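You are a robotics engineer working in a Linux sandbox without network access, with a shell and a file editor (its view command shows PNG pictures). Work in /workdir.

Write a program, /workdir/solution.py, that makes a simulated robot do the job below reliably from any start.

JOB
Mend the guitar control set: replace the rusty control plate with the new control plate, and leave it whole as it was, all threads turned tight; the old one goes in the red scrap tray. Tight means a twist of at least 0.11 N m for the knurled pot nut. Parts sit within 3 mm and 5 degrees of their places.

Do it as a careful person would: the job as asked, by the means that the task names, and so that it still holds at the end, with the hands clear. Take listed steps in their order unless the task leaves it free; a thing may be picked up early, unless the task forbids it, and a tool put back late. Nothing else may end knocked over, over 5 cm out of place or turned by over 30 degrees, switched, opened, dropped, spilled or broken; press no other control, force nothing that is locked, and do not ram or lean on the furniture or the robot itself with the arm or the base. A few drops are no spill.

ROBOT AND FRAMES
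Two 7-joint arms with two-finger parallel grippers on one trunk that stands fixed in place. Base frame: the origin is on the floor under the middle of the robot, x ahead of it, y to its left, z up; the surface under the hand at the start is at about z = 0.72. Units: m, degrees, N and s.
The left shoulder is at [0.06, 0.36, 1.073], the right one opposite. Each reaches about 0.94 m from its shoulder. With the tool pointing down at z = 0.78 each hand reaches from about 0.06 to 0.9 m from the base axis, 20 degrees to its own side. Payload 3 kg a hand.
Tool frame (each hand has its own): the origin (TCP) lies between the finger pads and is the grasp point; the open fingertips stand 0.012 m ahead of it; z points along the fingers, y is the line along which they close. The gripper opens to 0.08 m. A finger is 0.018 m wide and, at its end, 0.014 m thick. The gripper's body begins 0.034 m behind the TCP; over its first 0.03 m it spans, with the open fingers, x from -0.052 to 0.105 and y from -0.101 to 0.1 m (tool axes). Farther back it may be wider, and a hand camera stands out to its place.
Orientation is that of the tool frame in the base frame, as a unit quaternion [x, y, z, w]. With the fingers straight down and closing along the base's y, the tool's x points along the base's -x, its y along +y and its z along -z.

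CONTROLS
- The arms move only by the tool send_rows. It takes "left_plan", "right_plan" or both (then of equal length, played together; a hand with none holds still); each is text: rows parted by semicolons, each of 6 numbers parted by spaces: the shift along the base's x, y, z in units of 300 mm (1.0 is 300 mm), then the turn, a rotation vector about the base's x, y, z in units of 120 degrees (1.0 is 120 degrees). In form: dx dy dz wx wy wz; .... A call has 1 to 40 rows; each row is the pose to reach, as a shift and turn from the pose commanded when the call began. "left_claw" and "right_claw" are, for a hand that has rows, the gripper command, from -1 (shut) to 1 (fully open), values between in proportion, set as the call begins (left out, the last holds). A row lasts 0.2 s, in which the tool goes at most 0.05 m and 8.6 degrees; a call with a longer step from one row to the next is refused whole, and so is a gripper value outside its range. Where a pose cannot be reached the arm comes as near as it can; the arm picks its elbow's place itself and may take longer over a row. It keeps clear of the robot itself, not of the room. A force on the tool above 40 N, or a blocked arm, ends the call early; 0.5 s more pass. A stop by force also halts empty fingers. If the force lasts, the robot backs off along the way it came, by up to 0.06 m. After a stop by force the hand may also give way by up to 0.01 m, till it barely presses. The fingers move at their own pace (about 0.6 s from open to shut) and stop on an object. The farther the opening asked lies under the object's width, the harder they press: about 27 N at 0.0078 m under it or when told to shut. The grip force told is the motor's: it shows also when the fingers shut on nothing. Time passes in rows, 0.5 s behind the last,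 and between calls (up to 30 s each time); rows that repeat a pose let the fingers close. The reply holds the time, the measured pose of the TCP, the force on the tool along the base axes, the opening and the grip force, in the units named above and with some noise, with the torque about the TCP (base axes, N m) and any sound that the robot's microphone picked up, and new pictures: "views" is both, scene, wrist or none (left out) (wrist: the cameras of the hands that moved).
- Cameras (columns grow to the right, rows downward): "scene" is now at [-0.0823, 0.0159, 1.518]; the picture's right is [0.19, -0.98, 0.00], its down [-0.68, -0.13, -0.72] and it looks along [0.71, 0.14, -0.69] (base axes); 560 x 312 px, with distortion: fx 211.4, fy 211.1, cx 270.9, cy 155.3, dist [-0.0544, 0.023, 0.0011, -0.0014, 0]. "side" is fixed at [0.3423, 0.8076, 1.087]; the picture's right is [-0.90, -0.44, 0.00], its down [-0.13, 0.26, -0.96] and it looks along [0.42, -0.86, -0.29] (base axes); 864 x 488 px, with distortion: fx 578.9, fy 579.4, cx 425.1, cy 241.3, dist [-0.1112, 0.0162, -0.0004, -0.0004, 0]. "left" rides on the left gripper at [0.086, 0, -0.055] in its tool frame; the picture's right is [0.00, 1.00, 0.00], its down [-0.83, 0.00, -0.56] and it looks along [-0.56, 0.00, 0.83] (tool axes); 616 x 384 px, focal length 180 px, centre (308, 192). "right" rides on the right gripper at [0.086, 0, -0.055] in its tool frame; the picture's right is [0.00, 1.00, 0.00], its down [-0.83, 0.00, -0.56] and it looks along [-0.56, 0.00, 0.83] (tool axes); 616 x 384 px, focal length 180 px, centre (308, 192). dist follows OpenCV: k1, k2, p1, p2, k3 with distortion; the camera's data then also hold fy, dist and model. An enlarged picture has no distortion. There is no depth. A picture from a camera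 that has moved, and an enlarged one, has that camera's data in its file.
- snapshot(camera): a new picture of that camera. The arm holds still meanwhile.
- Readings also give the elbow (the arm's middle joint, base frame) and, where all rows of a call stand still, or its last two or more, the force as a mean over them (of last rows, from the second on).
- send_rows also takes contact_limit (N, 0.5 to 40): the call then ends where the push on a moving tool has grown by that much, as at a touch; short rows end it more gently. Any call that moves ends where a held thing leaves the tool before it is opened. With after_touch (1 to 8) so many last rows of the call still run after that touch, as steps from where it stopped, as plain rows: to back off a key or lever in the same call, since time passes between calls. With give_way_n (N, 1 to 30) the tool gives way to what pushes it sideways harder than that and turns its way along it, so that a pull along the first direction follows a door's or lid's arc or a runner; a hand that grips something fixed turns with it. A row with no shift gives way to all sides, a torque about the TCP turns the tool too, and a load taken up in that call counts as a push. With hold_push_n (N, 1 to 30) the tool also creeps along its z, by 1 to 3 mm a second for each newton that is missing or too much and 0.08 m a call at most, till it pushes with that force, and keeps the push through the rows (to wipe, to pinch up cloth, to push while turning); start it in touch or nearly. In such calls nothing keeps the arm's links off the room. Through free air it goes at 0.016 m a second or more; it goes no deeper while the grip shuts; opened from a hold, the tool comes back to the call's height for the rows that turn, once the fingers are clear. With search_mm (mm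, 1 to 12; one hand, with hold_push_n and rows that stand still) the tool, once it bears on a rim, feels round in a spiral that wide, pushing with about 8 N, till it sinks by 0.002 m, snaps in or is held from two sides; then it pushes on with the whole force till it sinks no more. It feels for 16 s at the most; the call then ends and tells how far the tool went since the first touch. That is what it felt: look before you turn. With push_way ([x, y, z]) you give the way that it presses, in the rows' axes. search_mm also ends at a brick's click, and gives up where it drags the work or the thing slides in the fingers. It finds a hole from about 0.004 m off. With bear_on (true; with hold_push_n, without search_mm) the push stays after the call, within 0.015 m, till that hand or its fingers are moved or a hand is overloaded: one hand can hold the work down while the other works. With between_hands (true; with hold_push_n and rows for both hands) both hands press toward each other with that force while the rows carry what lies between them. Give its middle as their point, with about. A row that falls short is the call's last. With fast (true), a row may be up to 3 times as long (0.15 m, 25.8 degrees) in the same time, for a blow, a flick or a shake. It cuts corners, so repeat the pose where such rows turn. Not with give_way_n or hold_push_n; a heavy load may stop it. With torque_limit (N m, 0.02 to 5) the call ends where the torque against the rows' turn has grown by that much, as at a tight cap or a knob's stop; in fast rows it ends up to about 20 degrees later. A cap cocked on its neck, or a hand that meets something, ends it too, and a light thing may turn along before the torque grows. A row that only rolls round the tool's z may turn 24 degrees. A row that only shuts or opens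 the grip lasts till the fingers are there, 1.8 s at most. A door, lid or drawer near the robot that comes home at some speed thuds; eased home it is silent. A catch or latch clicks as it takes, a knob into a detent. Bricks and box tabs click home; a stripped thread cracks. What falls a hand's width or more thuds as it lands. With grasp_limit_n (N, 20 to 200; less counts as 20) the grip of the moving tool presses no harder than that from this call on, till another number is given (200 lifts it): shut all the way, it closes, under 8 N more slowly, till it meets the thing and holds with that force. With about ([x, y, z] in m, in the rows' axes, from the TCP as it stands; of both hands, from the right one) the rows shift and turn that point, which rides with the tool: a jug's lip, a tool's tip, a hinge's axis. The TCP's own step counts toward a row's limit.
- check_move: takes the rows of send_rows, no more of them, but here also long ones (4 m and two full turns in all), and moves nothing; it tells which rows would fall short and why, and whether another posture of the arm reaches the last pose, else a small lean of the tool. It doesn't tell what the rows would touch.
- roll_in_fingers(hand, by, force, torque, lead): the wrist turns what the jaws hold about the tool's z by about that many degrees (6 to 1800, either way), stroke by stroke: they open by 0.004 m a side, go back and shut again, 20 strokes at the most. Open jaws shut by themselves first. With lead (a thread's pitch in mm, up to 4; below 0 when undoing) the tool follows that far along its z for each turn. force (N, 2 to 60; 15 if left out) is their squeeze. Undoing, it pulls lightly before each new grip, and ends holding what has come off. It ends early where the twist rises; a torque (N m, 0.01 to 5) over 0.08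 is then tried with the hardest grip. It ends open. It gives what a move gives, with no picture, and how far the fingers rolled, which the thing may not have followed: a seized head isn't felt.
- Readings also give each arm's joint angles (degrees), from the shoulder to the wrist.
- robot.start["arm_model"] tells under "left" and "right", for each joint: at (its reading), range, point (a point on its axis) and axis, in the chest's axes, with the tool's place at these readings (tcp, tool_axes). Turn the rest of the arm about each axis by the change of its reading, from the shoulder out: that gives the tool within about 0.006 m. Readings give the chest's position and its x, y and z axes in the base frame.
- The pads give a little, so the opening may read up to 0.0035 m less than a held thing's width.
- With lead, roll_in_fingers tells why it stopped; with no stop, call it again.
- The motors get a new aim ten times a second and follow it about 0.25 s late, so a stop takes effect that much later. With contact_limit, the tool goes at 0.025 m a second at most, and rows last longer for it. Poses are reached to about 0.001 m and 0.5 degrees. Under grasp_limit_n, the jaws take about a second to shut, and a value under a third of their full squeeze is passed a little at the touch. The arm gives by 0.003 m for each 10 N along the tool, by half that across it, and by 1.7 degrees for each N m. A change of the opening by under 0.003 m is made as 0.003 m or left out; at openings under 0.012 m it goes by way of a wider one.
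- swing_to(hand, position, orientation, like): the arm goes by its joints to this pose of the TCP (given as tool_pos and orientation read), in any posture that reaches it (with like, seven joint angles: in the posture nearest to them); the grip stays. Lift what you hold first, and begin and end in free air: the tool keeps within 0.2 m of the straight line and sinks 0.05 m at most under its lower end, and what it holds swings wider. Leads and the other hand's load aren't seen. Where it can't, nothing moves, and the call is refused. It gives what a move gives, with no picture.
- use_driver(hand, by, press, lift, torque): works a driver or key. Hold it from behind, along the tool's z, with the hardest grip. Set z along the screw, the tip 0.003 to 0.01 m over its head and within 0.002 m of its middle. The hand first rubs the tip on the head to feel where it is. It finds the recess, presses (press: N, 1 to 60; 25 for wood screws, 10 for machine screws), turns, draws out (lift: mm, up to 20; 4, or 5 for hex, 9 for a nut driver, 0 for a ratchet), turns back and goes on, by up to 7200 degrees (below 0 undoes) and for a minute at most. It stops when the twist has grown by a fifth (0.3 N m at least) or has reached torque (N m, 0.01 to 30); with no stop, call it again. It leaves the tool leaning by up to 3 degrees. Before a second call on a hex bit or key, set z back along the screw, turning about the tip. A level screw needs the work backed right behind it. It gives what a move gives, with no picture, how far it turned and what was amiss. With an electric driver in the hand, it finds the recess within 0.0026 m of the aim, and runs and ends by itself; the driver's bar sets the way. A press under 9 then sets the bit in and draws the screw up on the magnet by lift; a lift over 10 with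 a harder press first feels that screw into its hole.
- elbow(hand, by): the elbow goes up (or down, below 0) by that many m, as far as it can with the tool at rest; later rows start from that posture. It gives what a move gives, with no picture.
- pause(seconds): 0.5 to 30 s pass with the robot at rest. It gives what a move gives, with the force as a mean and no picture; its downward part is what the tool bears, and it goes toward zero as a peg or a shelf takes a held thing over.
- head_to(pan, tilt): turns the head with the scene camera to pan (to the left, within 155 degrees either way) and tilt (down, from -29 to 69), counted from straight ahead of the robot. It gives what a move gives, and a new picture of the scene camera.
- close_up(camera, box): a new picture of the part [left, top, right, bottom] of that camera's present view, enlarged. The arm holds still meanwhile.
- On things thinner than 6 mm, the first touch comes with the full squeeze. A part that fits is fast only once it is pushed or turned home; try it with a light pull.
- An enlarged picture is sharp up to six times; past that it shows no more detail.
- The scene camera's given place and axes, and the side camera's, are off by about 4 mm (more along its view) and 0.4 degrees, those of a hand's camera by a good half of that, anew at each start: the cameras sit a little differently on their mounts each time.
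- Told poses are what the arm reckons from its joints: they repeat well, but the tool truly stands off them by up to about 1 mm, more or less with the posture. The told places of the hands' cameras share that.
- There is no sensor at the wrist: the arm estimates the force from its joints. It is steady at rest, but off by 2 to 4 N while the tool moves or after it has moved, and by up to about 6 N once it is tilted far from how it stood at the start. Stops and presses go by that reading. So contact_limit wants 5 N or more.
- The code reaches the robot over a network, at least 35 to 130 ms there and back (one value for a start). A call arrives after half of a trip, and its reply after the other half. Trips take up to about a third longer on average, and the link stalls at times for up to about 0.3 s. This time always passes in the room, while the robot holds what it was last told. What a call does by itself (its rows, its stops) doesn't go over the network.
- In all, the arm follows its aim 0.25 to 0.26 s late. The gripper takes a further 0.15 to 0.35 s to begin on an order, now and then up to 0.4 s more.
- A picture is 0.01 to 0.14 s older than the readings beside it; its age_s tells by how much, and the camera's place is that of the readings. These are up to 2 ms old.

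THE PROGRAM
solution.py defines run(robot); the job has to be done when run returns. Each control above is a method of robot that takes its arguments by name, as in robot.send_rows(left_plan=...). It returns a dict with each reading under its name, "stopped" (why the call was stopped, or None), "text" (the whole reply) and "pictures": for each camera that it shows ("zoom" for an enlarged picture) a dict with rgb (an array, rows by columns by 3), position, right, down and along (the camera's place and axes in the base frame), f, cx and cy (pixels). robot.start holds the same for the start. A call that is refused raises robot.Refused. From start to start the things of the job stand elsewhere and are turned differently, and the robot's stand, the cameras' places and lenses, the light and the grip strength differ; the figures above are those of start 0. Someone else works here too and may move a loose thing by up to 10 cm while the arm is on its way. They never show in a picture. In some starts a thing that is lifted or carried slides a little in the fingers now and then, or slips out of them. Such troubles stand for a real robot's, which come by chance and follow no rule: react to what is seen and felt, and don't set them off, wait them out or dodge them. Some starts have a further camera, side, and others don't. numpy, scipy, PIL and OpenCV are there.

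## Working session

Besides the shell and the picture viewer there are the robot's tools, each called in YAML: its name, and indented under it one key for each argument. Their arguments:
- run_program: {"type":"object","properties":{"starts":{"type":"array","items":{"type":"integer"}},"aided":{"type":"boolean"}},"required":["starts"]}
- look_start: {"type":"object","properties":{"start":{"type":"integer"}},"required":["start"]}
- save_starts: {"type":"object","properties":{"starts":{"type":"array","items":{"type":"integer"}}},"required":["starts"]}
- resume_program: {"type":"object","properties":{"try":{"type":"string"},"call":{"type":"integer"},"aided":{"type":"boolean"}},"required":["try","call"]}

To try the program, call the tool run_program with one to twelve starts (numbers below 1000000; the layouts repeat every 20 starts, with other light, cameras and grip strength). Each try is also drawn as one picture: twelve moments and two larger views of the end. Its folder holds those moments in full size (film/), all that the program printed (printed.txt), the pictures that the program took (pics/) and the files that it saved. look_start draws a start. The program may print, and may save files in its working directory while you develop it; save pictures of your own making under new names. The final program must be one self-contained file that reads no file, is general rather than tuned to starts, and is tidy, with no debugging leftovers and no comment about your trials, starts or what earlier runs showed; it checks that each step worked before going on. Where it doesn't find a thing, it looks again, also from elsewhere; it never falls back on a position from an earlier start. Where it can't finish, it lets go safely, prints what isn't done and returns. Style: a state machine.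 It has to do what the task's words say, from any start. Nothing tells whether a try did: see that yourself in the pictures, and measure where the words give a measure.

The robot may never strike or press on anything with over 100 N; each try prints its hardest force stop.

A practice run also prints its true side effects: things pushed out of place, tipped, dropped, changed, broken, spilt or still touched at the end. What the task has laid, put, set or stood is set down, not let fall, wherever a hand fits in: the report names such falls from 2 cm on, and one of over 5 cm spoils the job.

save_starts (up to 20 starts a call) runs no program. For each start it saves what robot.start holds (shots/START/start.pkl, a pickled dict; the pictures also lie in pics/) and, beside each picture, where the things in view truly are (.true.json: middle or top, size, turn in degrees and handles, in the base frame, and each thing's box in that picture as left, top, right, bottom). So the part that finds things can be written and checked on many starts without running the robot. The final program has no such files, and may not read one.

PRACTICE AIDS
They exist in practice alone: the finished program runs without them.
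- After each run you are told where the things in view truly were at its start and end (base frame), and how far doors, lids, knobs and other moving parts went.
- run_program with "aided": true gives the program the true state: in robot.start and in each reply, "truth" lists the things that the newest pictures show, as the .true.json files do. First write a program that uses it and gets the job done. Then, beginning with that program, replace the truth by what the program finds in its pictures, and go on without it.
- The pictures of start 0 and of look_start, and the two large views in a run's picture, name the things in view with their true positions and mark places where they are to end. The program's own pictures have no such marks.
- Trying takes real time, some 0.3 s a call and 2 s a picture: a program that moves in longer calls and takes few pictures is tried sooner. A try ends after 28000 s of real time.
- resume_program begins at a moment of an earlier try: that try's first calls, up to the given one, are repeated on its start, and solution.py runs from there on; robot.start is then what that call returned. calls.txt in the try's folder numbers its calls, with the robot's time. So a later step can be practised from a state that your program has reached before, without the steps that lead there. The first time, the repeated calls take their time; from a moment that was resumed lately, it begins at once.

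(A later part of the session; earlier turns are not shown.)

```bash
        That twist depends on how the fingers stand on the knurl, so each of the last strokes ends a little farther on.
        """
        arm = self.engage_for(nut)
        place = self.straddle(nut)
        for count in range(-THREAD_STROKES, 16):
            self.stroke(nut, place, -(STROKE if count < 0 else 100 + 8 * count))
            if count == 1 - THREAD_STROKES and arm.yields_to_pull():
                self.take(nut, raised(self.bench.seat(nut), THREAD_TOP - NUT_SEAT + 2 * MM))
                raise Setback(f"the {nut.name} has not caught its thread")
            twist = arm.twist
            arm.rest(nut.width + 10 * MM)
            if count >= 0 and twist - arm.twist > TIGHT_TWIST:
                break
        else:
            raise Setback(f"the {nut.name} does not get tight")
        self.over_pot(nut, FINGERTIP)
        seat = self.bench.seat(nut)
        view = self.view(seat, nut.zoom)
        view.block_out(shifted(SHAFT, nut.seat[0]), self.holder.pose)
        pose, _ = best_fit([view], nut.shape, [raised(seat, height * MM) for height in (0, 2, 4)], (0, 0, 1 * MM, 0, 0, 0))
        if pose[2] - seat[2] > 1.8 * MM:
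            raise Setback(f"the {nut.name} is jammed above the plate")
        nut.status = Status.FAST

    def fit_knob(self, knob):
        arm = self.arm
        self.snaps_before = arm.snaps
        home = self.hover(self.holder, lambda: self.hand_for(self.bench.seat(knob), self.holder.facing), 0.035)
        arm.descend(raised(home, SHAFT_TOP - KNOB_SEAT + 7 * MM))
        if not arm.feel(28 * MM, 6) or arm.pose[2] - home[2] > 7 * MM:
            raise Setback(f"the {knob.name} does not go onto its shaft")
        self.check_grip(knob)
        self.release(knob, Status.SEATED)

    def press_knob(self, knob):
        """Pushes on the knob's top. If it is not heard to snap home, a light pull tells whether it is fast."""
        arm = self.arm
        arm.rise_to(self.bench.seat(knob)[2] + KNOB_HEIGHT + FINGERTIP + 0.012)
        arm.rest(0)
        top = self.over_pot(knob, KNOB_HEIGHT + FINGERTIP, 0.015)
        arm.descend(raised(top, 6 * MM))
        arm.feel(24 * MM, KNOB_PUSH)
        arm.rise_to(top[2] + 0.015)
        if arm.snaps == self.snaps_before:
            self.grip_knob(knob)
            if arm.yields_to_pull():
                self.take(knob, raised(self.bench.seat(knob), 3 * MM))
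                raise Setback(f"the {knob.name} is not fast")
            arm.rest(knob.width + 14 * MM)
        knob.status = Status.FAST

    def inspect(self, _):
        arm = self.arm
        arm.travel(arm.drawn_in(hand_pose(point_on(self.holder.pose, height=0.11), self.holder.facing)))
        self.sight(self.holder)
        arm.withdraw()
        print("The new plate is on, the nuts are tight, the knobs are fast and the rusty plate is in the tray.")
        return State.END

    def recover(self, _):
        """Notes a part that has left the fingers, lets go of what is not to be carried, and rises clear."""
        arm, part = self.arm, self.bench.held
        self.clutter = None
        if arm is None:
            return
        arm.rest()
        if part and not arm.gripping:
            self.release(part, Status.LOOSE)
            part.lost = True
        elif not part and arm.gripping:
            arm.rest(arm.opening + 10 * MM)
        if arm.pose[2] < CLEAR_Z - 2 * MM:
            arm.lift(CLEAR_Z - arm.pose[2], 5 * MM)

    def give_up(self, _):
        """Sets down what is held, takes the hands away and tells what is left to do."""
        failures = (Setback, self.robot.Refused)
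        with suppress(*failures):
            self.recover(None)
            if self.bench.held:
                self.park(self.bench.held)
        with suppress(*failures):
            if self.bench.held:
                self.arm.lift(TABLE_Z - self.arm.pose[2], 8 * MM, contact_limit=5)
                self.release(self.bench.held, Status.LOOSE)
        for arm in self.arms:
            with suppress(*failures):
                arm.withdraw()
        left = self.bench.undone() + [part for part in self.bench.parts if part.fitted and self.bench.old.fitted]
        names = ", ".join(dict.fromkeys(part.name for part in left)) or "the last check"
        print(f"Stopped: {self.trouble}. Not done: {names}.")
        return State.END


def run(robot):
    Mender(robot).work()
E
rm d_job.py
cat > ../build.sh <<'E'
#!/bin/bash
cd /workdir/dev/src
B="a_head.py b_vision.py c_arm.py d_bench.py e_job.py"
if [ "$1" = final ]; then cat $B > /workdir/solution.py
else cat $B z_hooks.py "$@" > /workdir/solution.py; fi
python3 -m py_compile /workdir/solution.py && wc -l /workdir/solution.py; rm -rf /workdir/__pycache__
python3 -m pyflakes /workdir/solution.py 2>/dev/null | head
E
python3 - <<'E'
s=open('z_hooks.py').read()
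a=s.index('_fit = fit');b=s.index('_cand = candidates')
s=s[:a]+'''_fit, _best = fit, best_fit
def _note(views, shape, pose, spread, p, q, extra=''):
    name = next((n for n in ('KNOB', 'NUT', 'PLATE', 'TRAY') if globals()[n] is shape), 'HOLDER'); b = _T['job'].bench
    _L('  fit', name, [v.n for v in views], f'q={q:.2f}', _P(p), 'd', _P(p - pose), extra)
    _FITS.append(dict(name=name, views=[v.n for v in views], start=np.array(pose), pose=p.copy(), q=q, spread=spread, state=_T.get('state'), fitted=[x.fitted for x in b.parts],
                      held=b.held and (b.held.name, b.held.in_hand.copy())))
def fit(views, shape, pose, spread, *a, **k):
    p, q = _fit(views, shape, pose, spread, *a, **k)
    if len(a) > 1: _note(views, shape, pose, spread, p, q, _P(a[1]))
    return p, q
def best_fit(views, shape, guesses, spread):
    p, q = _best(views, shape, guesses, spread); _note(views, shape, guesses[0], spread, p, q); return p, q
'''+s[b:]
a=s.index('def _wrapm');b=s.index('_print = print')
s=s[:a]+'''def _wrapm(name):
    f = getattr(Mender, name)
    def g(self, *a, **k):
        _T['job'] = self
        if name in _STATES: _T['state'] = name; _snap(self, name); _save()
        _L('==' if name in _STATES else ' -', name, *[getattr(x, 'name', '') for x in a])
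        try: return f(self, *a, **k)
        except Exception as e:
            if name in _STATES: _L('!! SETBACK', name, e); _print('!', _T['n'], name, str(e)[:60])
            raise
    setattr(Mender, name, g)
_SNAP = {}
def _snap(job, name):
    _SNAP[_T['n']] = dict(state=name, things=[{k: (v.name if k == 'status' else v.tolist() if hasattr(v, 'tolist') else v) for k, v in vars(t).items() if k in ('pose', 'lost', 'status', 'in_hand', 'askew')} for t in job.bench.things],
        arms=[(a.mount.tolist(), a.calibrated) for a in job.arms], arm=job.arm and job.arm.name)
def _restore(robot, S):
    job = Mender(robot); _T['job'] = job
    for t, d in zip(job.bench.things, S['things']):
        for k, v in d.items(): setattr(t, k, Status[v] if k == 'status' else np.array(v) if isinstance(v, list) else v)
    for a, (m, c) in zip(job.arms, S['arms']):
        a.mount, a.calibrated = np.array(m), c
        if a.name == S['arm']: job.arm = a
    job.survey = lambda _: None
    return job
def _save(): _pk.dump(dict(meta=_META, fits=_FITS, snap=_SNAP), open('meta.pkl', 'wb'))
_STATES = [s.name.lower() for s in State if s is not State.END]
for _n in _STATES + ['calibrate', 'search', 'free_spot']: _wrapm(_n)
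'''+s[b:]
open('z_hooks.py','w').write(s)
E
cd ..; ./build.sh
```

```text
1286 /workdir/solution.py
```

```bash
cd /workdir/dev; ls -la . src; cat build.sh; wc -l src/*.py; cat src/a_head.py
```

```text
.:
total 120
drwxr-xr-x 3 agent agent 4096 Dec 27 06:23 .
drwxr-xr-x 7 agent agent 4096 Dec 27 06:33 ..
-rwxr-xr-x 1 agent agent  360 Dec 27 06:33 build.sh
-rw-r--r-- 1 agent agent  616 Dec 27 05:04 data.py
-rw-r--r-- 1 agent agent  540 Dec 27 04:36 e1.py
-rw-r--r-- 1 agent agent 1072 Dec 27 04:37 e2.py
-rw-r--r-- 1 agent agent 1112 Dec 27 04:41 e3.py
-rw-r--r-- 1 agent agent  801 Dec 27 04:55 e4.py
-rw-r--r-- 1 agent agent 1738 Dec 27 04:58 e5.py
-rw-r--r-- 1 agent agent 1160 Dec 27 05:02 e6.py
-rw-r--r-- 1 agent agent 1549 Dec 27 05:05 g1.pkl
-rw-r--r-- 1 agent agent 1766 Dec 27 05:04 g1.py
-rw-r--r-- 1 agent agent 2093 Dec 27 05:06 g2.py
-rw-r--r-- 1 agent agent 2093 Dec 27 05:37 g3.py
-rw-r--r-- 1 agent agent 4119 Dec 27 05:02 lib0.py
-rw-r--r-- 1 agent agent  500 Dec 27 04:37 mont.py
-rw-r--r-- 1 agent agent 1255 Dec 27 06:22 rd.py
-rwxr-xr-x 1 agent agent  280 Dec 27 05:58 show.sh
-rw-r--r-- 1 agent agent  623 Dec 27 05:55 slips.py
drwxr-xr-x 3 agent agent 4096 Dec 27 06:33 src
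-rw-r--r-- 1 agent agent 1042 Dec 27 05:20 t1.py
-rw-r--r-- 1 agent agent  480 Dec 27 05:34 t2.py
-rw-r--r-- 1 agent agent 1520 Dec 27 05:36 t3.py
-rw-r--r-- 1 agent agent  493 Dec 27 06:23 t4.py
-rw-r--r-- 1 agent agent 1007 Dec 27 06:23 t5.py
-rw-r--r-- 1 agent agent  363 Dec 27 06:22 t6.py
-rw-r--r-- 1 agent agent  785 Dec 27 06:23 t7.py
-rw-r--r-- 1 agent agent 5310 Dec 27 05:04 vis0.py

src:
total 88
drwxr-xr-x 3 agent agent  4096 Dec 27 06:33 .
drwxr-xr-x 3 agent agent  4096 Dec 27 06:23 ..
-rw-r--r-- 1 agent agent  6716 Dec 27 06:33 a_head.py
-rw-r--r-- 1 agent agent 10449 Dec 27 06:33 b_vision.py
-rw-r--r-- 1 agent agent  6677 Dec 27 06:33 c_arm.py
-rw-r--r-- 1 agent agent  7446 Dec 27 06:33 d_bench.py
-rw-r--r-- 1 agent agent 23670 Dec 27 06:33 e_job.py
drwxr-xr-x 2 agent agent  4096 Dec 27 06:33 old
-rw-r--r-- 1 agent agent   608 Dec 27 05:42 x1.py
-rw-r--r-- 1 agent agent   379 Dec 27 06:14 x2.py
-rw-r--r-- 1 agent agent  5305 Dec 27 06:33 z_hooks.py
#!/bin/bash
cd /workdir/dev/src
B="a_head.py b_vision.py c_arm.py d_bench.py e_job.py"
if [ "$1" = final ]; then cat $B > /workdir/solution.py
else cat $B z_hooks.py "$@" > /workdir/solution.py; fi
python3 -m py_compile /workdir/solution.py && wc -l /workdir/solution.py; rm -rf /workdir/__pycache__
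python3 -m pyflakes /workdir/solution.py 2>/dev/null | head
  173 src/a_head.py
  201 src/b_vision.py
  140 src/c_arm.py
  179 src/d_bench.py
  498 src/e_job.py
   12 src/x1.py
    9 src/x2.py
   95 src/z_hooks.py
 1307 total
"""Replace the rusty plate of a guitar control set.

A state machine pulls the two knobs, undoes the two nuts, lays the old plate in the scrap tray, fits the new plate,
tightens the nuts and pushes the knobs home. Things are found by fitting their outlines to the hand cameras' pictures.

Lengths are in metres and angles in degrees. A pose is (x, y, z, roll, pitch, yaw) in the base frame. A hand's heading
is the level direction in which its camera looks; the fingers close across it.
"""
from collections import Counter, namedtuple
from contextlib import suppress
from enum import Enum

import cv2
import numpy as np
from scipy.spatial.transform import Rotation, Slerp

MM = 0.001
UP = np.array([0.0, 0.0, 1.0])
TABLE_Z = 0.72
BOARD_Z = TABLE_Z + 9 * MM
CLEAR_Z = BOARD_Z + 0.097
CELL = 2 * MM

FINGERS_DOWN = Rotation.from_quat([0, 1, 0, 0])
CAMERA_PLACE = np.array([0.086, 0.0, -0.055])
CAMERA_AXES = np.array([[0, 1, 0], [-0.8268, 0, -0.5625], [-0.5625, 0, 0.8268]])
CAMERA_FOCAL, CAMERA_HALF = 180.0, np.array([308, 192])
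FINGERTIP = 12.5 * MM
WRIST_BACK, WRIST_REACH = 0.21, 0.79
LEAN_BACK, LEAN_AHEAD = -20, 38

POTS = (58 * MM, 4 * MM)
PLATE_SEAT, NUT_SEAT, THREAD_TOP, KNOB_SEAT, SHAFT_TOP = 41 * MM, 43 * MM, 48 * MM, 51 * MM, 64 * MM
BASE_TOP, KNOB_RADIUS, KNOB_HEIGHT, TRAY_FLOOR = 10.55 * MM, 9.7 * MM, 19.8 * MM, 4 * MM
LEAD = 0.8 * MM / 360
STROKE, THREAD_STROKES = 270.0, 8
TIGHT_TWIST, NUT_SQUEEZE, KNOB_PUSH = 0.12, 36, 26


# ---------------------------------------------------------------- geometry

def wrap(angle, period=360.0):
    return (angle + period / 2) % period - period / 2


def direction(angle):
    return np.array([np.cos(np.radians(angle)), np.sin(np.radians(angle)), 0.0])


def bearing(vector):
    return float(np.degrees(np.arctan2(vector[1], vector[0])))


def apart(a, b):
    """Level distance between two points."""
    return float(np.hypot(a[0] - b[0], a[1] - b[1]))


def yawed(angle):
    return Rotation.from_euler("z", angle, degrees=True)


def turn_of(pose):
    return Rotation.from_euler("xyz", pose[3:], degrees=True)


def pose_of(position, turn):
    return np.r_[position, turn.as_euler("xyz", degrees=True)]


def tilt(pose):
    return float(np.degrees(np.arccos(np.clip(turn_of(pose).apply(UP)[2], -1, 1))))


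def level_pose(position, yaw=0.0):
    return np.r_[position[:3], 0.0, 0.0, yaw]


def hand_pose(position, heading, lean=0.0):
    """Fingers down; a lean tips the wrist toward the heading."""
    return pose_of(position, yawed(heading) * FINGERS_DOWN * Rotation.from_euler("y", lean, degrees=True))


def raised(pose, height):
    return pose + [0, 0, height, 0, 0, 0]


def compose(outer, inner):
    return pose_of(point_on(outer, *inner[:3]), turn_of(outer) * turn_of(inner))


def inverse(pose):
    back = turn_of(pose).inv()
    return pose_of(-back.apply(pose[:3]), back)


def point_on(pose, along=0.0, across=0.0, height=0.0):
    return pose[:3] + turn_of(pose).apply([along, across, height])


# ---------------------------------------------------------------- shapes
# A shape is a list of (kind, vertices), nearest the camera first. A "solid" shows its silhouette and hides what
# follows, a "cover" only hides, and a "loop" is a closed edge. The builders take millimetres.

def ring(radius, z, along=0.0, corners=32):
    angles = np.linspace(0, 2 * np.pi, corners, endpoint=False)
    return np.c_[along + radius * np.cos(angles), radius * np.sin(angles), np.full(corners, z)] * MM


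def lathe(*profile):
    return np.vstack([ring(radius, z) for radius, z in profile])


def rectangle(length, width, z, along=0.0):
    return np.array([[along + x * length / 2, y * width / 2, z] for x, y in ((1, 1), (-1, 1), (-1, -1), (1, -1))]) * MM


def block(length, width, bottom, top, bevel=0.0):
    return np.vstack([rectangle(length, width, bottom), rectangle(length, width, top - bevel),
                      rectangle(length - 2 * bevel, width - 2 * bevel, top)])


def hull(points):
    return points[cv2.convexHull(points[:, :2].astype(np.float32), returnPoints=False)[:, 0]]


def shifted(shape, along=0.0, height=0.0):
    return [(kind, vertices + [along, 0, height]) for kind, vertices in shape]


def placed(shape, pose):
    turn = turn_of(pose).as_matrix()
    return [(kind, vertices @ turn.T + pose[:3]) for kind, vertices in shape]


def fingers(opening):
    """What the gripper hides, in the tool frame."""
    half = opening / MM / 2
    sections = ((-0.5, 15, 9.7, 12.5), (-0.5, 15, 9.7, -8), (3, 28, 12, -30), (0, 30, 12, -46))
    covers = [np.array([[x * depth, side * (half + y), z] for inner, outer, depth, z in pair
                        for x in (-1, 1) for y in (inner, outer)]) * MM
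              for side in (-1, 1) for pair in zip(sections, sections[1:])]
    return [("cover", vertices) for vertices in covers + [block(50, 200, -50, -38)]]


def gripper_points(opening):
    """Points all through the fingers, the gripper's body and the wrist, in the tool frame."""
    half = opening / MM / 2
    boxes = (np.mgrid[-9:9:4j, half:half + 14:3j, -8:10:3j], np.mgrid[-12:12:4j, half:half + 28:5j, -34:-20:2j],
             np.mgrid[-52:105:24j, 0:101:15j, -64:-34:4j], np.mgrid[-55:55:14j, 0:55:7j, -200:-64:14j])
    points = np.vstack([box.reshape(3, -1).T for box in boxes]) * MM
    return np.vstack([points, points * [1, -1, 1]])


PLATE_RIM = hull(np.vstack([ring(18.8, 2, 62.05, 48), ring(12.8, 2, -68.1, 48)]))
PLATE_CUTS = [ring(5.05, 2, 58), ring(5.05, 2, 4), rectangle(27.9, 5, 2, -48.2)]
PLATE = [("loop", cut) for cut in PLATE_CUTS] + [("solid", np.vstack([PLATE_RIM, PLATE_RIM - 2 * MM * UP]))]
KNOB = [("solid", lathe((9.7, 0), (9.7, 11.8), (9.0, 15.2), (7.1, 17.9), (4.9, 19.3), (2.6, 19.8)))]
NUT = [("loop", ring(5.2, 6)), ("loop", ring(7.8, 6)), ("solid", lathe((7.8, 0), (7.8, 6)))]
SHAFT = [("loop", ring(2.15, 64)), ("solid", lathe((3, 50), (3, 63.2), (2.15, 64)))]
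BUSH = [("solid", lathe((4.75, 43), (4.75, 50)))]
STAND = [("cover", block(170, 32, 9, 41)), ("solid", block(189.3, 78.9, 0, 10.55, 0.4))]
TRAY = [("loop", rectangle(194, 94, 21)), ("solid", block(199.4, 99.4, 0, 20.6))]

# What a search looks for: level outlines, and weights on log red, green and blue that tell the thing from the bench.
Look = namedtuple("Look", "outlines tint cell yaw_period")
HOLDER_LOOK = Look([rectangle(190, 80, 9), PLATE_RIM + PLATE_SEAT * UP], (-1, 0, 0.3), 2.5 * MM, 360)
TRAY_LOOK = Look([rectangle(198, 98, 20)], (1, -1, 0), 2.5 * MM, 180)
NEW_LOOK = Look([PLATE_RIM], (-1, 0, 1), 2 * MM, 360)
RUSTY_LOOK = Look([PLATE_RIM], (1, -1.4, 0), 2 * MM, 360)
KNOB_LOOK = Look([ring(11, 10)], (-0.5, 0, 0), 1.5 * MM, 1)
NUT_LOOK = Look([ring(7.8, 5), ring(5.2, 6)], (0, 0, -1), 0.7 * MM, 1)
```

```bash
cd /workdir/dev; cat src/b_vision.py
```

```text
# ---------------------------------------------------------------- vision

class View:
    """A hand camera's picture with the pose of the hand that took it."""

    def __init__(self, picture, hand, opening, mount):
        self.image = cv2.GaussianBlur(np.asarray(picture["rgb"], np.float32)[..., :3], (0, 0), 0.8)
        self.focal, self.centre = picture["f"], np.array([picture["cx"], picture["cy"]]) - 0.5
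        self.hand = hand
        self.set_mount(mount)
        self.open_sight = np.ones(self.image.shape[:2], np.uint8)
        self.block_out(fingers(opening), hand)

    def block_out(self, shape, pose):
        for _, vertices in placed(shape, pose):
            hide(self.open_sight, self.project(vertices))

    def set_mount(self, mount):
        """The mount is the camera's shift and rotation vector from its nominal place, in the tool frame."""
        self.eye = point_on(self.hand, *(CAMERA_PLACE + mount[:3]))
        self.axes = CAMERA_AXES @ (turn_of(self.hand) * Rotation.from_rotvec(mount[3:], degrees=True)).as_matrix().T

    def project(self, points):
        seen = (points - self.eye) @ self.axes.T
        return self.focal * seen[..., :2] / np.maximum(seen[..., 2:], 1e-3) + self.centre

    def same_sight(self, pose, z):
        """The pose, shifted along its line of sight to the height z."""
        return np.r_[self.eye + (pose[:3] - self.eye) * (z - self.eye[2]) / (pose[2] - self.eye[2]), pose[3:]]

    def colours(self, pixels):
        pixels = pixels.astype(np.float32)
        return cv2.remap(self.image, pixels[..., 0], pixels[..., 1], cv2.INTER_LINEAR, borderMode=cv2.BORDER_REPLICATE)

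    def shows(self, pixels, sight=None):
        sight = self.open_sight if sight is None else sight
        inner = np.clip(pixels, 3, np.array(sight.shape[::-1]) - 4)
        index = inner.round().astype(int)
        return (inner == pixels).all(-1) & (sight[index[..., 1], index[..., 0]] > 0)

    def overhead(self, grid, z):
        """The picture laid on the level plane at z, and where it is valid."""
        pixels = self.project(np.dstack([grid, np.full(grid.shape[:2], z)]))
        valid = cv2.erode(self.shows(pixels).astype(np.uint8), np.ones((3, 3), np.uint8))
        return self.colours(pixels), valid.astype(np.float32)


def hide(sight, pixels):
    outline = cv2.convexHull(np.clip(pixels, -5000, 5000).round().astype(np.int32))
    cv2.fillConvexPoly(sight, outline, 0)
    cv2.polylines(sight, [outline], True, 0, 4)


def stations(line, spacing):
    """Even steps along a line: their segments, shares of those, and normals."""
    steps = np.diff(line, axis=0)
    lengths = np.linalg.norm(steps, axis=1) + 1e-9
    run = np.r_[0, np.cumsum(lengths)]
    marks = np.arange(min(spacing, run[-1]) / 2, min(run[-1], 2000 * spacing), spacing)
    segment = np.clip(np.searchsorted(run, marks) - 1, 0, len(steps) - 1)
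    normals = steps[segment][:, ::-1] * [1, -1] / lengths[segment, None]
    return segment, ((marks - run[segment]) / lengths[segment])[:, None], normals


def visible_edges(view, shape, pose):
    """Points on the edges that the view should show, in the shape's frame, and their normals in the picture."""
    sight, points, normals = view.open_sight.copy(), [], []
    for (kind, own), (_, vertices) in zip(shape, placed(shape, pose)):
        pixels = view.project(vertices)
        order = np.arange(len(own))
        if kind != "loop":
            order = cv2.convexHull(pixels.astype(np.float32), returnPoints=False)[:, 0]
        if kind != "cover":
            order = np.r_[order, order[0]]
            segment, share, across = stations(pixels[order], 4.0)
            spots = own[order[segment]] * (1 - share) + own[order[segment + 1]] * share
            shown = view.shows(view.project(pose[:3] + turn_of(pose).apply(spots)), sight)
            points.append(spots[shown])
            normals.append(across[shown])
        if kind != "loop":
            hide(sight, pixels)
    return np.vstack(points), np.vstack(normals)


def nearest_edges(view, pixels, normals, reach):
    """How far along each normal the picture has an edge, and how clear that edge is."""
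    if not len(pixels):
        return np.zeros(0), np.zeros(0)
    offsets = np.arange(-reach - 1.5, reach + 1.6, 0.5)
    colours = view.colours(pixels[:, None] + normals[:, None] * offsets[None, :, None])
    slope = np.linalg.norm(colours[:, 4:] - colours[:, :-4], axis=2)
    contrast = slope / (np.linalg.norm(colours[:, 2:-2], axis=2) + 60)
    before, here, after, offsets = slope[:, :-2], slope[:, 1:-1], slope[:, 2:], offsets[3:-3]
    merit = np.minimum(contrast[:, 1:-1], 0.25) ** 0.7 * (here >= before) * (here > after)
    best = np.arange(len(pixels)), (merit * np.exp(-(offsets / reach) ** 2)).argmax(1)
    fine = 0.25 * (before - after)[best] / np.minimum((before - 2 * here + after)[best], -1e-6)
    found = merit[best] > 0
    return found * (offsets[best[1]] + fine), found * np.clip(contrast[:, 1:-1][best] / 0.12, 0, 1)


def fit(views, shape, pose, spread, reaches=(12, 8, 6, 4, 3, 2, 2), mount=None):
    """Moves a pose, within its spread, till the shape's edges lie on the pictures' edges.

    Returns the pose and the share of the edges that the pictures confirm. A mount that is given is fitted too,
    in place.
    """
    first = np.r_[pose, [] if mount is None else mount]
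    spread = np.r_[spread, [] if mount is None else [3 * MM] * 3 + [0.4] * 3]
    state, free = first.copy(), np.flatnonzero(spread)

    def pixels_at(values, edges):
        for view in views if mount is not None else ():
            view.set_mount(values[6:])
        turn = turn_of(values[:6]).as_matrix()
        return [view.project(points @ turn.T + values[:3]) for view, (points, _) in zip(views, edges)]

    for reach in reaches:
        edges = [visible_edges(view, shape, state[:6]) for view in views]
        normals = np.vstack([across for _, across in edges])
        if len(normals) < 15:
            return np.array(pose, float), 0.0
        pixels = pixels_at(state, edges)
        misses, clarity = np.hstack([nearest_edges(view, spots, across, reach)
                                     for view, spots, (_, across) in zip(views, pixels, edges)])
        nudged = [np.vstack(pixels_at(state + nudge, edges)) for nudge in 1e-3 * np.diag(spread)[free]]
        slopes = np.array([((spots - np.vstack(pixels)) * normals).sum(1) / 1e-3 for spots in nudged]).T
        step, strayed = np.zeros(len(free)), (state - first)[free] / spread[free]
        for softness in (reach / 2, reach / 3, reach / 4, reach / 4):
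            weights = clarity / (1 + ((misses - slopes @ step) / max(softness, 0.6)) ** 2) ** 2 / 4
            step = np.linalg.solve(slopes.T @ (slopes * weights[:, None]) + np.eye(len(free)),
                                   slopes.T @ (weights * misses) - strayed)
        state[free] += step * spread[free]
        pixels_at(state, edges)
    if mount is not None:
        mount[:] = state[6:]
    return state[:6], float(np.mean(clarity * (abs(misses - slopes @ step) < 1.2)))


def best_fit(views, shape, guesses, spread):
    return max((fit(views, shape, guess, spread) for guess in guesses), key=lambda result: result[1])


def level_grid(centre, radius, cell):
    steps = np.arange(-radius, radius + cell / 2, cell)
    return np.dstack(np.meshgrid(centre[0] + steps, centre[1] + steps))


def level_maps(views, grid, z):
    """The views' mean log colours on a level plane, their edges (strength and doubled direction), and what they show."""
    logs, edges, count = 0.0, 0.0, 0.0
    for view in views:
        colours, valid = view.overhead(grid, z)
        colours, valid = np.log(colours + 20), valid[..., None]
        down, across = np.gradient(colours, axis=(0, 1))
        xx, yy, xy = (across ** 2).sum(2), (down ** 2).sum(2), (across * down).sum(2)
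        edges = edges + np.dstack([xx - yy, 2 * xy]) / (xx + yy + 0.008)[..., None] * valid
        logs, count = logs + colours * valid, count + valid
    share = 1 / np.maximum(count, 1)
    return logs * share, cv2.GaussianBlur(edges * share, (0, 0), 1.0), np.minimum(count[..., 0], 1)


def stencils(outline, yaw, cell):
    """The edges of an outline that is turned by yaw, the area within it and a band round it."""
    size = int(np.linalg.norm(outline[:, :2], axis=1).max() / cell) + 6
    line = yawed(yaw).apply(np.vstack([outline, outline[0]]))[:, :2] / cell + size
    segment, share, normals = stations(line, 0.5)
    column, row = (line[segment] * (1 - share) + line[segment + 1] * share).round().astype(int).T
    edges = np.zeros((2 * size + 1, 2 * size + 1, 2), np.float32)
    np.add.at(edges, (row, column), np.c_[normals[:, 0] ** 2 - normals[:, 1] ** 2, 2 * normals.prod(1)])
    area = cv2.fillConvexPoly(np.zeros(edges.shape[:2], np.float32), line.round().astype(np.int32), 1.0)
    band = cv2.dilate(area, np.ones((9, 9), np.uint8)) - cv2.dilate(area, np.ones((3, 3), np.uint8))
    return edges / len(segment), area / area.sum(), band / band.sum()


def overlap(field, stencil):
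    return cv2.filter2D(field.astype(np.float32), -1, stencil, borderType=cv2.BORDER_CONSTANT)


def candidates(views, look, centre, radius, count=3):
    """The likeliest level poses, at the centre's height, of a thing with that look, each with its merit."""
    grid = level_grid(centre, radius, look.cell)
    maps = [level_maps(views, grid, centre[2] + outline[0, 2]) for outline in look.outlines]
    logs, _, shown = maps[0]
    tint = logs @ look.tint
    tint = (tint - np.median(tint[shown > 0])) * shown if shown.any() else shown
    merit, best_yaw = np.full(shown.shape, -1.0), np.zeros(shown.shape)
    for yaw in range(0, look.yaw_period, 5):
        edges, areas, bands = zip(*(stencils(outline, yaw, look.cell) for outline in look.outlines))
        match = sum(overlap(field[..., k], stencil[..., k])
                    for (_, field, _), stencil in zip(maps, edges) for k in (0, 1)) / len(maps)
        match += 0.4 * np.tanh(overlap(tint, areas[0] - bands[0]) / 0.5)
        best_yaw[match > merit] = wrap(yaw)
        merit = np.maximum(merit, match)
    found = []
    for _ in range(count):
        index = np.unravel_index(merit.argmax(), merit.shape)
        found.append((level_pose(np.r_[grid[index], centre[2]], best_yaw[index]), float(merit[index])))
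        merit[np.linalg.norm(grid - grid[index], axis=2) < 14 * look.cell] = -1.0
    return found
```

```bash
cd /workdir/dev; cat src/c_arm.py
```

```text
# ---------------------------------------------------------------- motion

class Setback(Exception):
    """A step went wrong; another attempt may mend it."""


class Arm:
    """One arm with its gripper and camera. Moves are planned from the measured pose."""

    def __init__(self, robot, name):
        self.robot, self.name = robot, name
        self.side = 1 if name == "left" else -1
        self.shoulder = np.array([0.06, 0.36 * self.side, 1.073])
        self.mount, self.calibrated, self.snaps = np.zeros(6), False, 0
        self.pose = self.opening = self.squeeze = self.twist = None
        self.read(robot.start)

    def read(self, reply):
        self.pose = pose_of(reply[f"{self.name}_tool_pos"], Rotation.from_quat(reply[f"{self.name}_orientation"]))
        self.opening, self.squeeze = reply[f"{self.name}_width"], reply[f"{self.name}_grip_force"]
        self.twist = reply[f"{self.name}_moment"][2]
        self.snaps += "snap" in reply["text"]
        return reply

    @property
    def gripping(self):
        return self.squeeze > 5 and self.opening > 1.2 * MM

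    def neutral(self, position):
        """The heading that puts the last joint in the middle of its range."""
        return bearing(position[:3] - self.shoulder) - 54 * self.side

    def heading(self, pose):
        return self.neutral(pose) + wrap(bearing(turn_of(pose).apply([-1, 0, 0])) - self.neutral(pose))

    def stretch(self, pose):
        return apart(point_on(pose, height=-WRIST_BACK), self.shoulder)

    def effort(self, pose):
        """How awkward a pose is for the arm; infinite out of its reach."""
        stretch, swing = self.stretch(pose), abs(self.heading(pose) - self.neutral(pose))
        return 10 * stretch + swing / 50 if stretch < WRIST_REACH and swing < 155 else np.inf

    def drawn_in(self, pose):
        """The pose, shifted toward the shoulder as far as is needed to reach it."""
        excess = max(self.stretch(pose) - WRIST_REACH + 0.01, 0)
        return pose + np.r_[excess * direction(bearing(self.shoulder - pose[:3])), 0, 0, 0]

    def play(self, rows, opening=None, **limits):
        """Runs rows of shifts and rotation vectors; tells whether the call was stopped."""
        scaled = np.asarray(rows, float) / ([0.3] * 3 + [120] * 3)
        order = {f"{self.name}_plan": "; ".join(" ".join(f"{value:.6f}" for value in row) for row in scaled)}
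        if opening is not None:
            order[f"{self.name}_claw"] = float(np.clip(opening / 0.04 - 1, -1, 1))
        return bool(self.read(self.robot.send_rows(**order, **limits))["stopped"])

    def rest(self, opening=None, **limits):
        self.play([np.zeros(6)], opening, **limits)

    def move(self, goal, pace=0.04, **options):
        """Goes straight to a pose through free air, turning the way that the last joint allows."""
        first, last = self.heading(self.pose), self.heading(goal)
        ends = yawed(-first) * turn_of(self.pose), yawed(-last) * turn_of(goal)
        tilts = Slerp([0, 1], Rotation.from_quat([end.as_quat() for end in ends]))
        angle = abs(last - first) + np.degrees((ends[1] * ends[0].inv()).magnitude())
        shift = goal[:3] - self.pose[:3]
        count = int(np.ceil(max(np.linalg.norm(shift) / pace, angle / 8, 1)))
        shares = np.arange(1, min(count, 21) + 1) / count
        turns = [yawed(first + share * (last - first)) * tilts(share) * turn_of(self.pose).inv() for share in shares]
        rows = [np.r_[share * shift, turn.as_rotvec(degrees=True)] for share, turn in zip(shares, turns)]
        intended = self.pose[:3] + rows[-1][:3]
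        if self.play(rows + rows[-1:] * 2, **options):
            raise Setback(f"the {self.name} hand was stopped on its way")
        if np.linalg.norm(self.pose[:3] - intended) > 6 * MM:
            raise Setback(f"the {self.name} hand fell short of its aim")
        if count > len(rows):
            self.move(goal, pace, **options)

    def settle(self, goal):
        for _ in range(2):
            if np.linalg.norm(goal[:3] - self.pose[:3]) > 0.5 * MM:
                self.move(goal)

    def travel(self, goal):
        """Goes to a pose by way of a height that clears the work."""
        pace = 0.025 if self.gripping else 0.04
        turn = np.degrees((turn_of(goal) * turn_of(self.pose).inv()).magnitude())
        if apart(goal, self.pose) > 8 * MM or turn > 5:
            self.rise_to(CLEAR_Z)
            self.move(raised(goal, max(CLEAR_Z - goal[2], 0)), pace)
        if np.linalg.norm(goal[:3] - self.pose[:3]) > 2 * MM:
            self.move(goal, pace)

    def rise_to(self, z):
        if self.pose[2] < z - 2 * MM:
            self.move(raised(self.pose, z - self.pose[2]), 0.02)

    def lift(self, height, pace=4 * MM, **limits):
        """Shifts up, or down if the height is negative; tells whether the call was stopped."""
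        count = int(np.ceil(abs(height) / pace))
        return self.play(np.outer(np.arange(1, count + 1) / count, [0, 0, height, 0, 0, 0]), **limits)

    def feel(self, depth, force=5):
        """Creeps down; tells whether it touched something."""
        return self.lift(-depth, 1 * MM, contact_limit=force)

    def descend(self, goal):
        """Goes down to a pose below, where nothing should be met."""
        self.settle(raised(goal, self.pose[2] - goal[2]))
        self.move(goal, 5 * MM, contact_limit=9)

    def roll(self, angle, rise=0.0):
        """Turns about the upright fingers."""
        count = max(int(np.ceil(abs(angle) / 23)), 1)
        if self.play(np.outer(np.arange(1, count + 1) / count, [0, 0, rise, 0, 0, angle])):
            raise Setback(f"the {self.name} hand was stopped as it turned")

    def yields_to_pull(self):
        """Pulls lightly at what the fingers hold; tells whether it comes along."""
        before = self.pose[2]
        self.lift(2 * MM)
        if self.pose[2] - before > 1.2 * MM:
            return True
        self.lift(-2 * MM)
        return False

    def look(self, target, zoom):
        """An enlarged picture round a point."""
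        seen = CAMERA_AXES @ (compose(inverse(self.pose), level_pose(target))[:3] - CAMERA_PLACE)
        half = CAMERA_HALF / zoom
        middle = np.clip(CAMERA_HALF + CAMERA_FOCAL * seen[:2] / max(seen[2], 0.01), half, 2 * CAMERA_HALF - half)
        box = [int(round(value)) for value in np.r_[middle - half, middle + half]]
        picture = self.robot.close_up(camera=self.name, box=box)["pictures"]["zoom"]
        return View(picture, self.pose, self.opening, self.mount)

    def withdraw(self):
        self.rise_to(CLEAR_Z + 0.05)
        self.move(hand_pose([0.42, 0.45 * self.side, 1.0], 0), opening=0.08)
```

```bash
cd /workdir/dev; cat src/d_bench.py
```

```text
# ---------------------------------------------------------------- the things

State = Enum("State", "SURVEY FIND PULL_KNOB UNDO_NUT PICK_UP PARK SCRAP_PLATE FIT_PLATE START_NUT TIGHTEN_NUT "
                      "FIT_KNOB PRESS_KNOB INSPECT RECOVER GIVE_UP END")
Status = Enum("Status", "FAST SEATED HELD LOOSE SCRAPPED")


class Thing:
    """Something on the bench. Its pose is that of the middle of its underside."""
    zoom, least_share = 1.5, 0.35
    spread = search_spread = (4 * MM, 4 * MM, 0, 0, 0, 3)
    levels = (BOARD_Z, TABLE_Z)
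    fitted = False

    def __init__(self, name, look):
        self.name, self.look = name, look
        self.pose, self.lost = None, False

    def postures(self, pose):
        """The ways in which it may lie where a search puts it."""
        return [pose + [0, 0, 0, 0, 0, way] for way in (0, 180)]


class Tray(Thing):
    shape, zoom = TRAY, 1.4


class Holder(Thing):
    zoom, least_share = 2, 0.6

    def __init__(self, knobs, nuts, plates):
        super().__init__("holder", HOLDER_LOOK)
        self.pots, self.plates = list(zip(knobs, nuts)), plates

    @property
    def shape(self):
        shape = []
        for knob, nut in self.pots:
            shape += placed(KNOB, knob.seat) if knob.fitted else shifted(SHAFT, knob.seat[0])
            shape += placed(NUT, nut.seat) if nut.fitted else shifted(BUSH, nut.seat[0])
        for plate in self.plates:
            shape += placed(PLATE, plate.seat) if plate.fitted else []
        return shape + STAND

    @property
    def facing(self):
        """The heading square to the holder that looks away from the robot."""
        return wrap(self.pose[5] + 90, 180)


class Part(Thing):
    """A thing that has a seat on the holder. One that is askew is to be put down and taken anew."""
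    levels = (BOARD_Z, TABLE_Z, BOARD_Z + TRAY_FLOOR, BOARD_Z + BASE_TOP, BOARD_Z + NUT_SEAT)
    zoom, least_share, lean_limit, footprint = 2.5, 0.42, 3, (26, 60)

    def __init__(self, name, look, seat, status=Status.FAST):
        super().__init__(name, look)
        self.seat, self.status = level_pose(seat), status
        self.in_hand, self.askew = None, False

    @property
    def fitted(self):
        return self.status in (Status.FAST, Status.SEATED)

    @property
    def lean(self):
        """The lean of the hand that keeps the held part upright."""
        up = turn_of(self.in_hand).apply(UP)
        return float(np.degrees(np.arctan2(up[0], -up[2])))

    def postures(self, pose):
        return [pose]

    def grips(self, pose, heading):
        """Poses of the hand that take the part at that pose, each with its drawback."""
        return [(abs(turn) / 10 + 2 * abs(lean), hand_pose(pose[:3] + self.grip_height * UP, heading + turn, lean))
                for turn in range(-165, 181, 15) for lean in (0, -10, -20, 10, 20)]


class Knob(Part):
    shape, width, grip_height, perches = KNOB, 18.5 * MM, 14 * MM, (0.5 * MM,)
    search_spread = spread = (4 * MM, 4 * MM, 0, 0, 0, 15)
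    take_off, put_on, fasten = State.PULL_KNOB, State.FIT_KNOB, State.PRESS_KNOB

    def postures(self, pose):
        middle = pose[:3] + KNOB_RADIUS * UP
        return [pose] + [np.r_[middle - KNOB_HEIGHT / 2 * direction(yaw - 90), 90, 0, yaw] for yaw in range(0, 360, 30)]

    def grips(self, pose, heading):
        if tilt(pose) < 45:
            return super().grips(pose, heading)
        place, dome = point_on(pose, height=8 * MM) + 6 * MM * UP, bearing(turn_of(pose).apply(UP))
        return [(0, hand_pose(place, dome, LEAN_AHEAD)), (0, hand_pose(place, dome + 180, LEAN_BACK))]


class Nut(Part):
    shape, width, grip_height, perches = NUT, 14.4 * MM, 13.2 * MM, (THREAD_TOP - NUT_SEAT, 7 * MM)
    take_off, put_on, fasten = State.UNDO_NUT, State.START_NUT, State.TIGHTEN_NUT


class Plate(Part):
    shape, width, grip_height, perches = PLATE, 32.9 * MM, 7.6 * MM, (0, 4 * MM, 9 * MM)
    zoom, least_share, lean_limit, footprint = 1.5, 0.38, 25, (180, 76)
    search_spread = (4 * MM, 4 * MM, 4 * MM, 3, 3, 3)
    take_off, put_on = State.PICK_UP, State.FIT_PLATE
    postures = Thing.postures

    def grips(self, pose, heading):
        return [(abs(lean), compose(pose, hand_pose([POTS[1], 0, self.grip_height], way, lean)))
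                for way in (0, 180) for lean in range(-16, 17, 2)]


class Bench:
    """What is known of the things."""

    def __init__(self):
        pots = list(zip(("outer", "middle"), POTS))
        self.knobs = [Knob(f"{name} knob", KNOB_LOOK, [along, 0, KNOB_SEAT]) for name, along in pots]
        self.nuts = [Nut(f"{name} nut", NUT_LOOK, [along, 0, NUT_SEAT]) for name, along in pots]
        self.old = Plate("rusty plate", RUSTY_LOOK, [0, 0, PLATE_SEAT])
        self.new = Plate("new plate", NEW_LOOK, [0, 0, PLATE_SEAT], Status.LOOSE)
        self.holder = Holder(self.knobs, self.nuts, [self.old, self.new])
        self.tray = Tray("scrap tray", TRAY_LOOK)
        self.parts = self.knobs + self.nuts + [self.old, self.new]
        self.things = [self.holder, self.tray] + self.parts

    @property
    def held(self):
        return next((part for part in self.parts if part.status is Status.HELD), None)

    def seat(self, part):
        return compose(self.holder.pose, part.seat)

    def where(self, thing):
        return self.seat(thing) if thing.fitted else thing.pose

    def goals(self, part):
        """The poses at which the part may end."""
        if part is self.old:
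            return [compose(self.tray.pose, level_pose(TRAY_FLOOR * UP, way)) for way in (0, 180)]
        return [self.seat(part) + [0, 0, 0, 0, 0, way] for way in ((0,) if part is self.new else (0, 120, 240))]

    def others(self, thing):
        """The other things that stand in known places."""
        return [other for other in self.things
                if other not in (thing, self.held) and not other.lost and self.where(other) is not None]

    def lies_on(self, part, thing, half_length, half_width):
        place = compose(inverse(thing.pose), part.pose)
        return part.status is Status.LOOSE and abs(place[0]) < half_length and abs(place[1]) < half_width

    def undone(self):
        return ([] if self.old.status is Status.SCRAPPED else [self.old]) + [
            part for part in [self.new] + self.nuts + self.knobs if part.status is not Status.FAST]


class Relief:
    """The height of the known things round a place, with a margin at their sides."""

    def __init__(self, bench, part, place):
        self.grid = level_grid(place, 0.32, CELL)
        self.heights = np.zeros(self.grid.shape[:2], np.float32)
        self.gripper = gripper_points(part.width + 14 * MM)
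        for other in bench.others(part):
            for _, vertices in placed(other.shape, bench.where(other)):
                bare = np.ones(self.heights.shape, np.uint8)
                hide(bare, (vertices[:, :2] - self.grid[0, 0]) / CELL)
                self.heights[bare == 0] = np.maximum(self.heights[bare == 0], vertices[:, 2].max())

    def cells(self, points):
        index = np.clip(((points[..., :2] - self.grid[0, 0]) / CELL).round().astype(int), 0, len(self.grid) - 1)
        return self.heights[index[..., 1], index[..., 0]]

    def clashes(self, hand):
        """How many of the open gripper's points would be inside something."""
        points = hand[:3] + turn_of(hand).apply(self.gripper)
        return int((self.cells(points) > points[:, 2]).sum())
```

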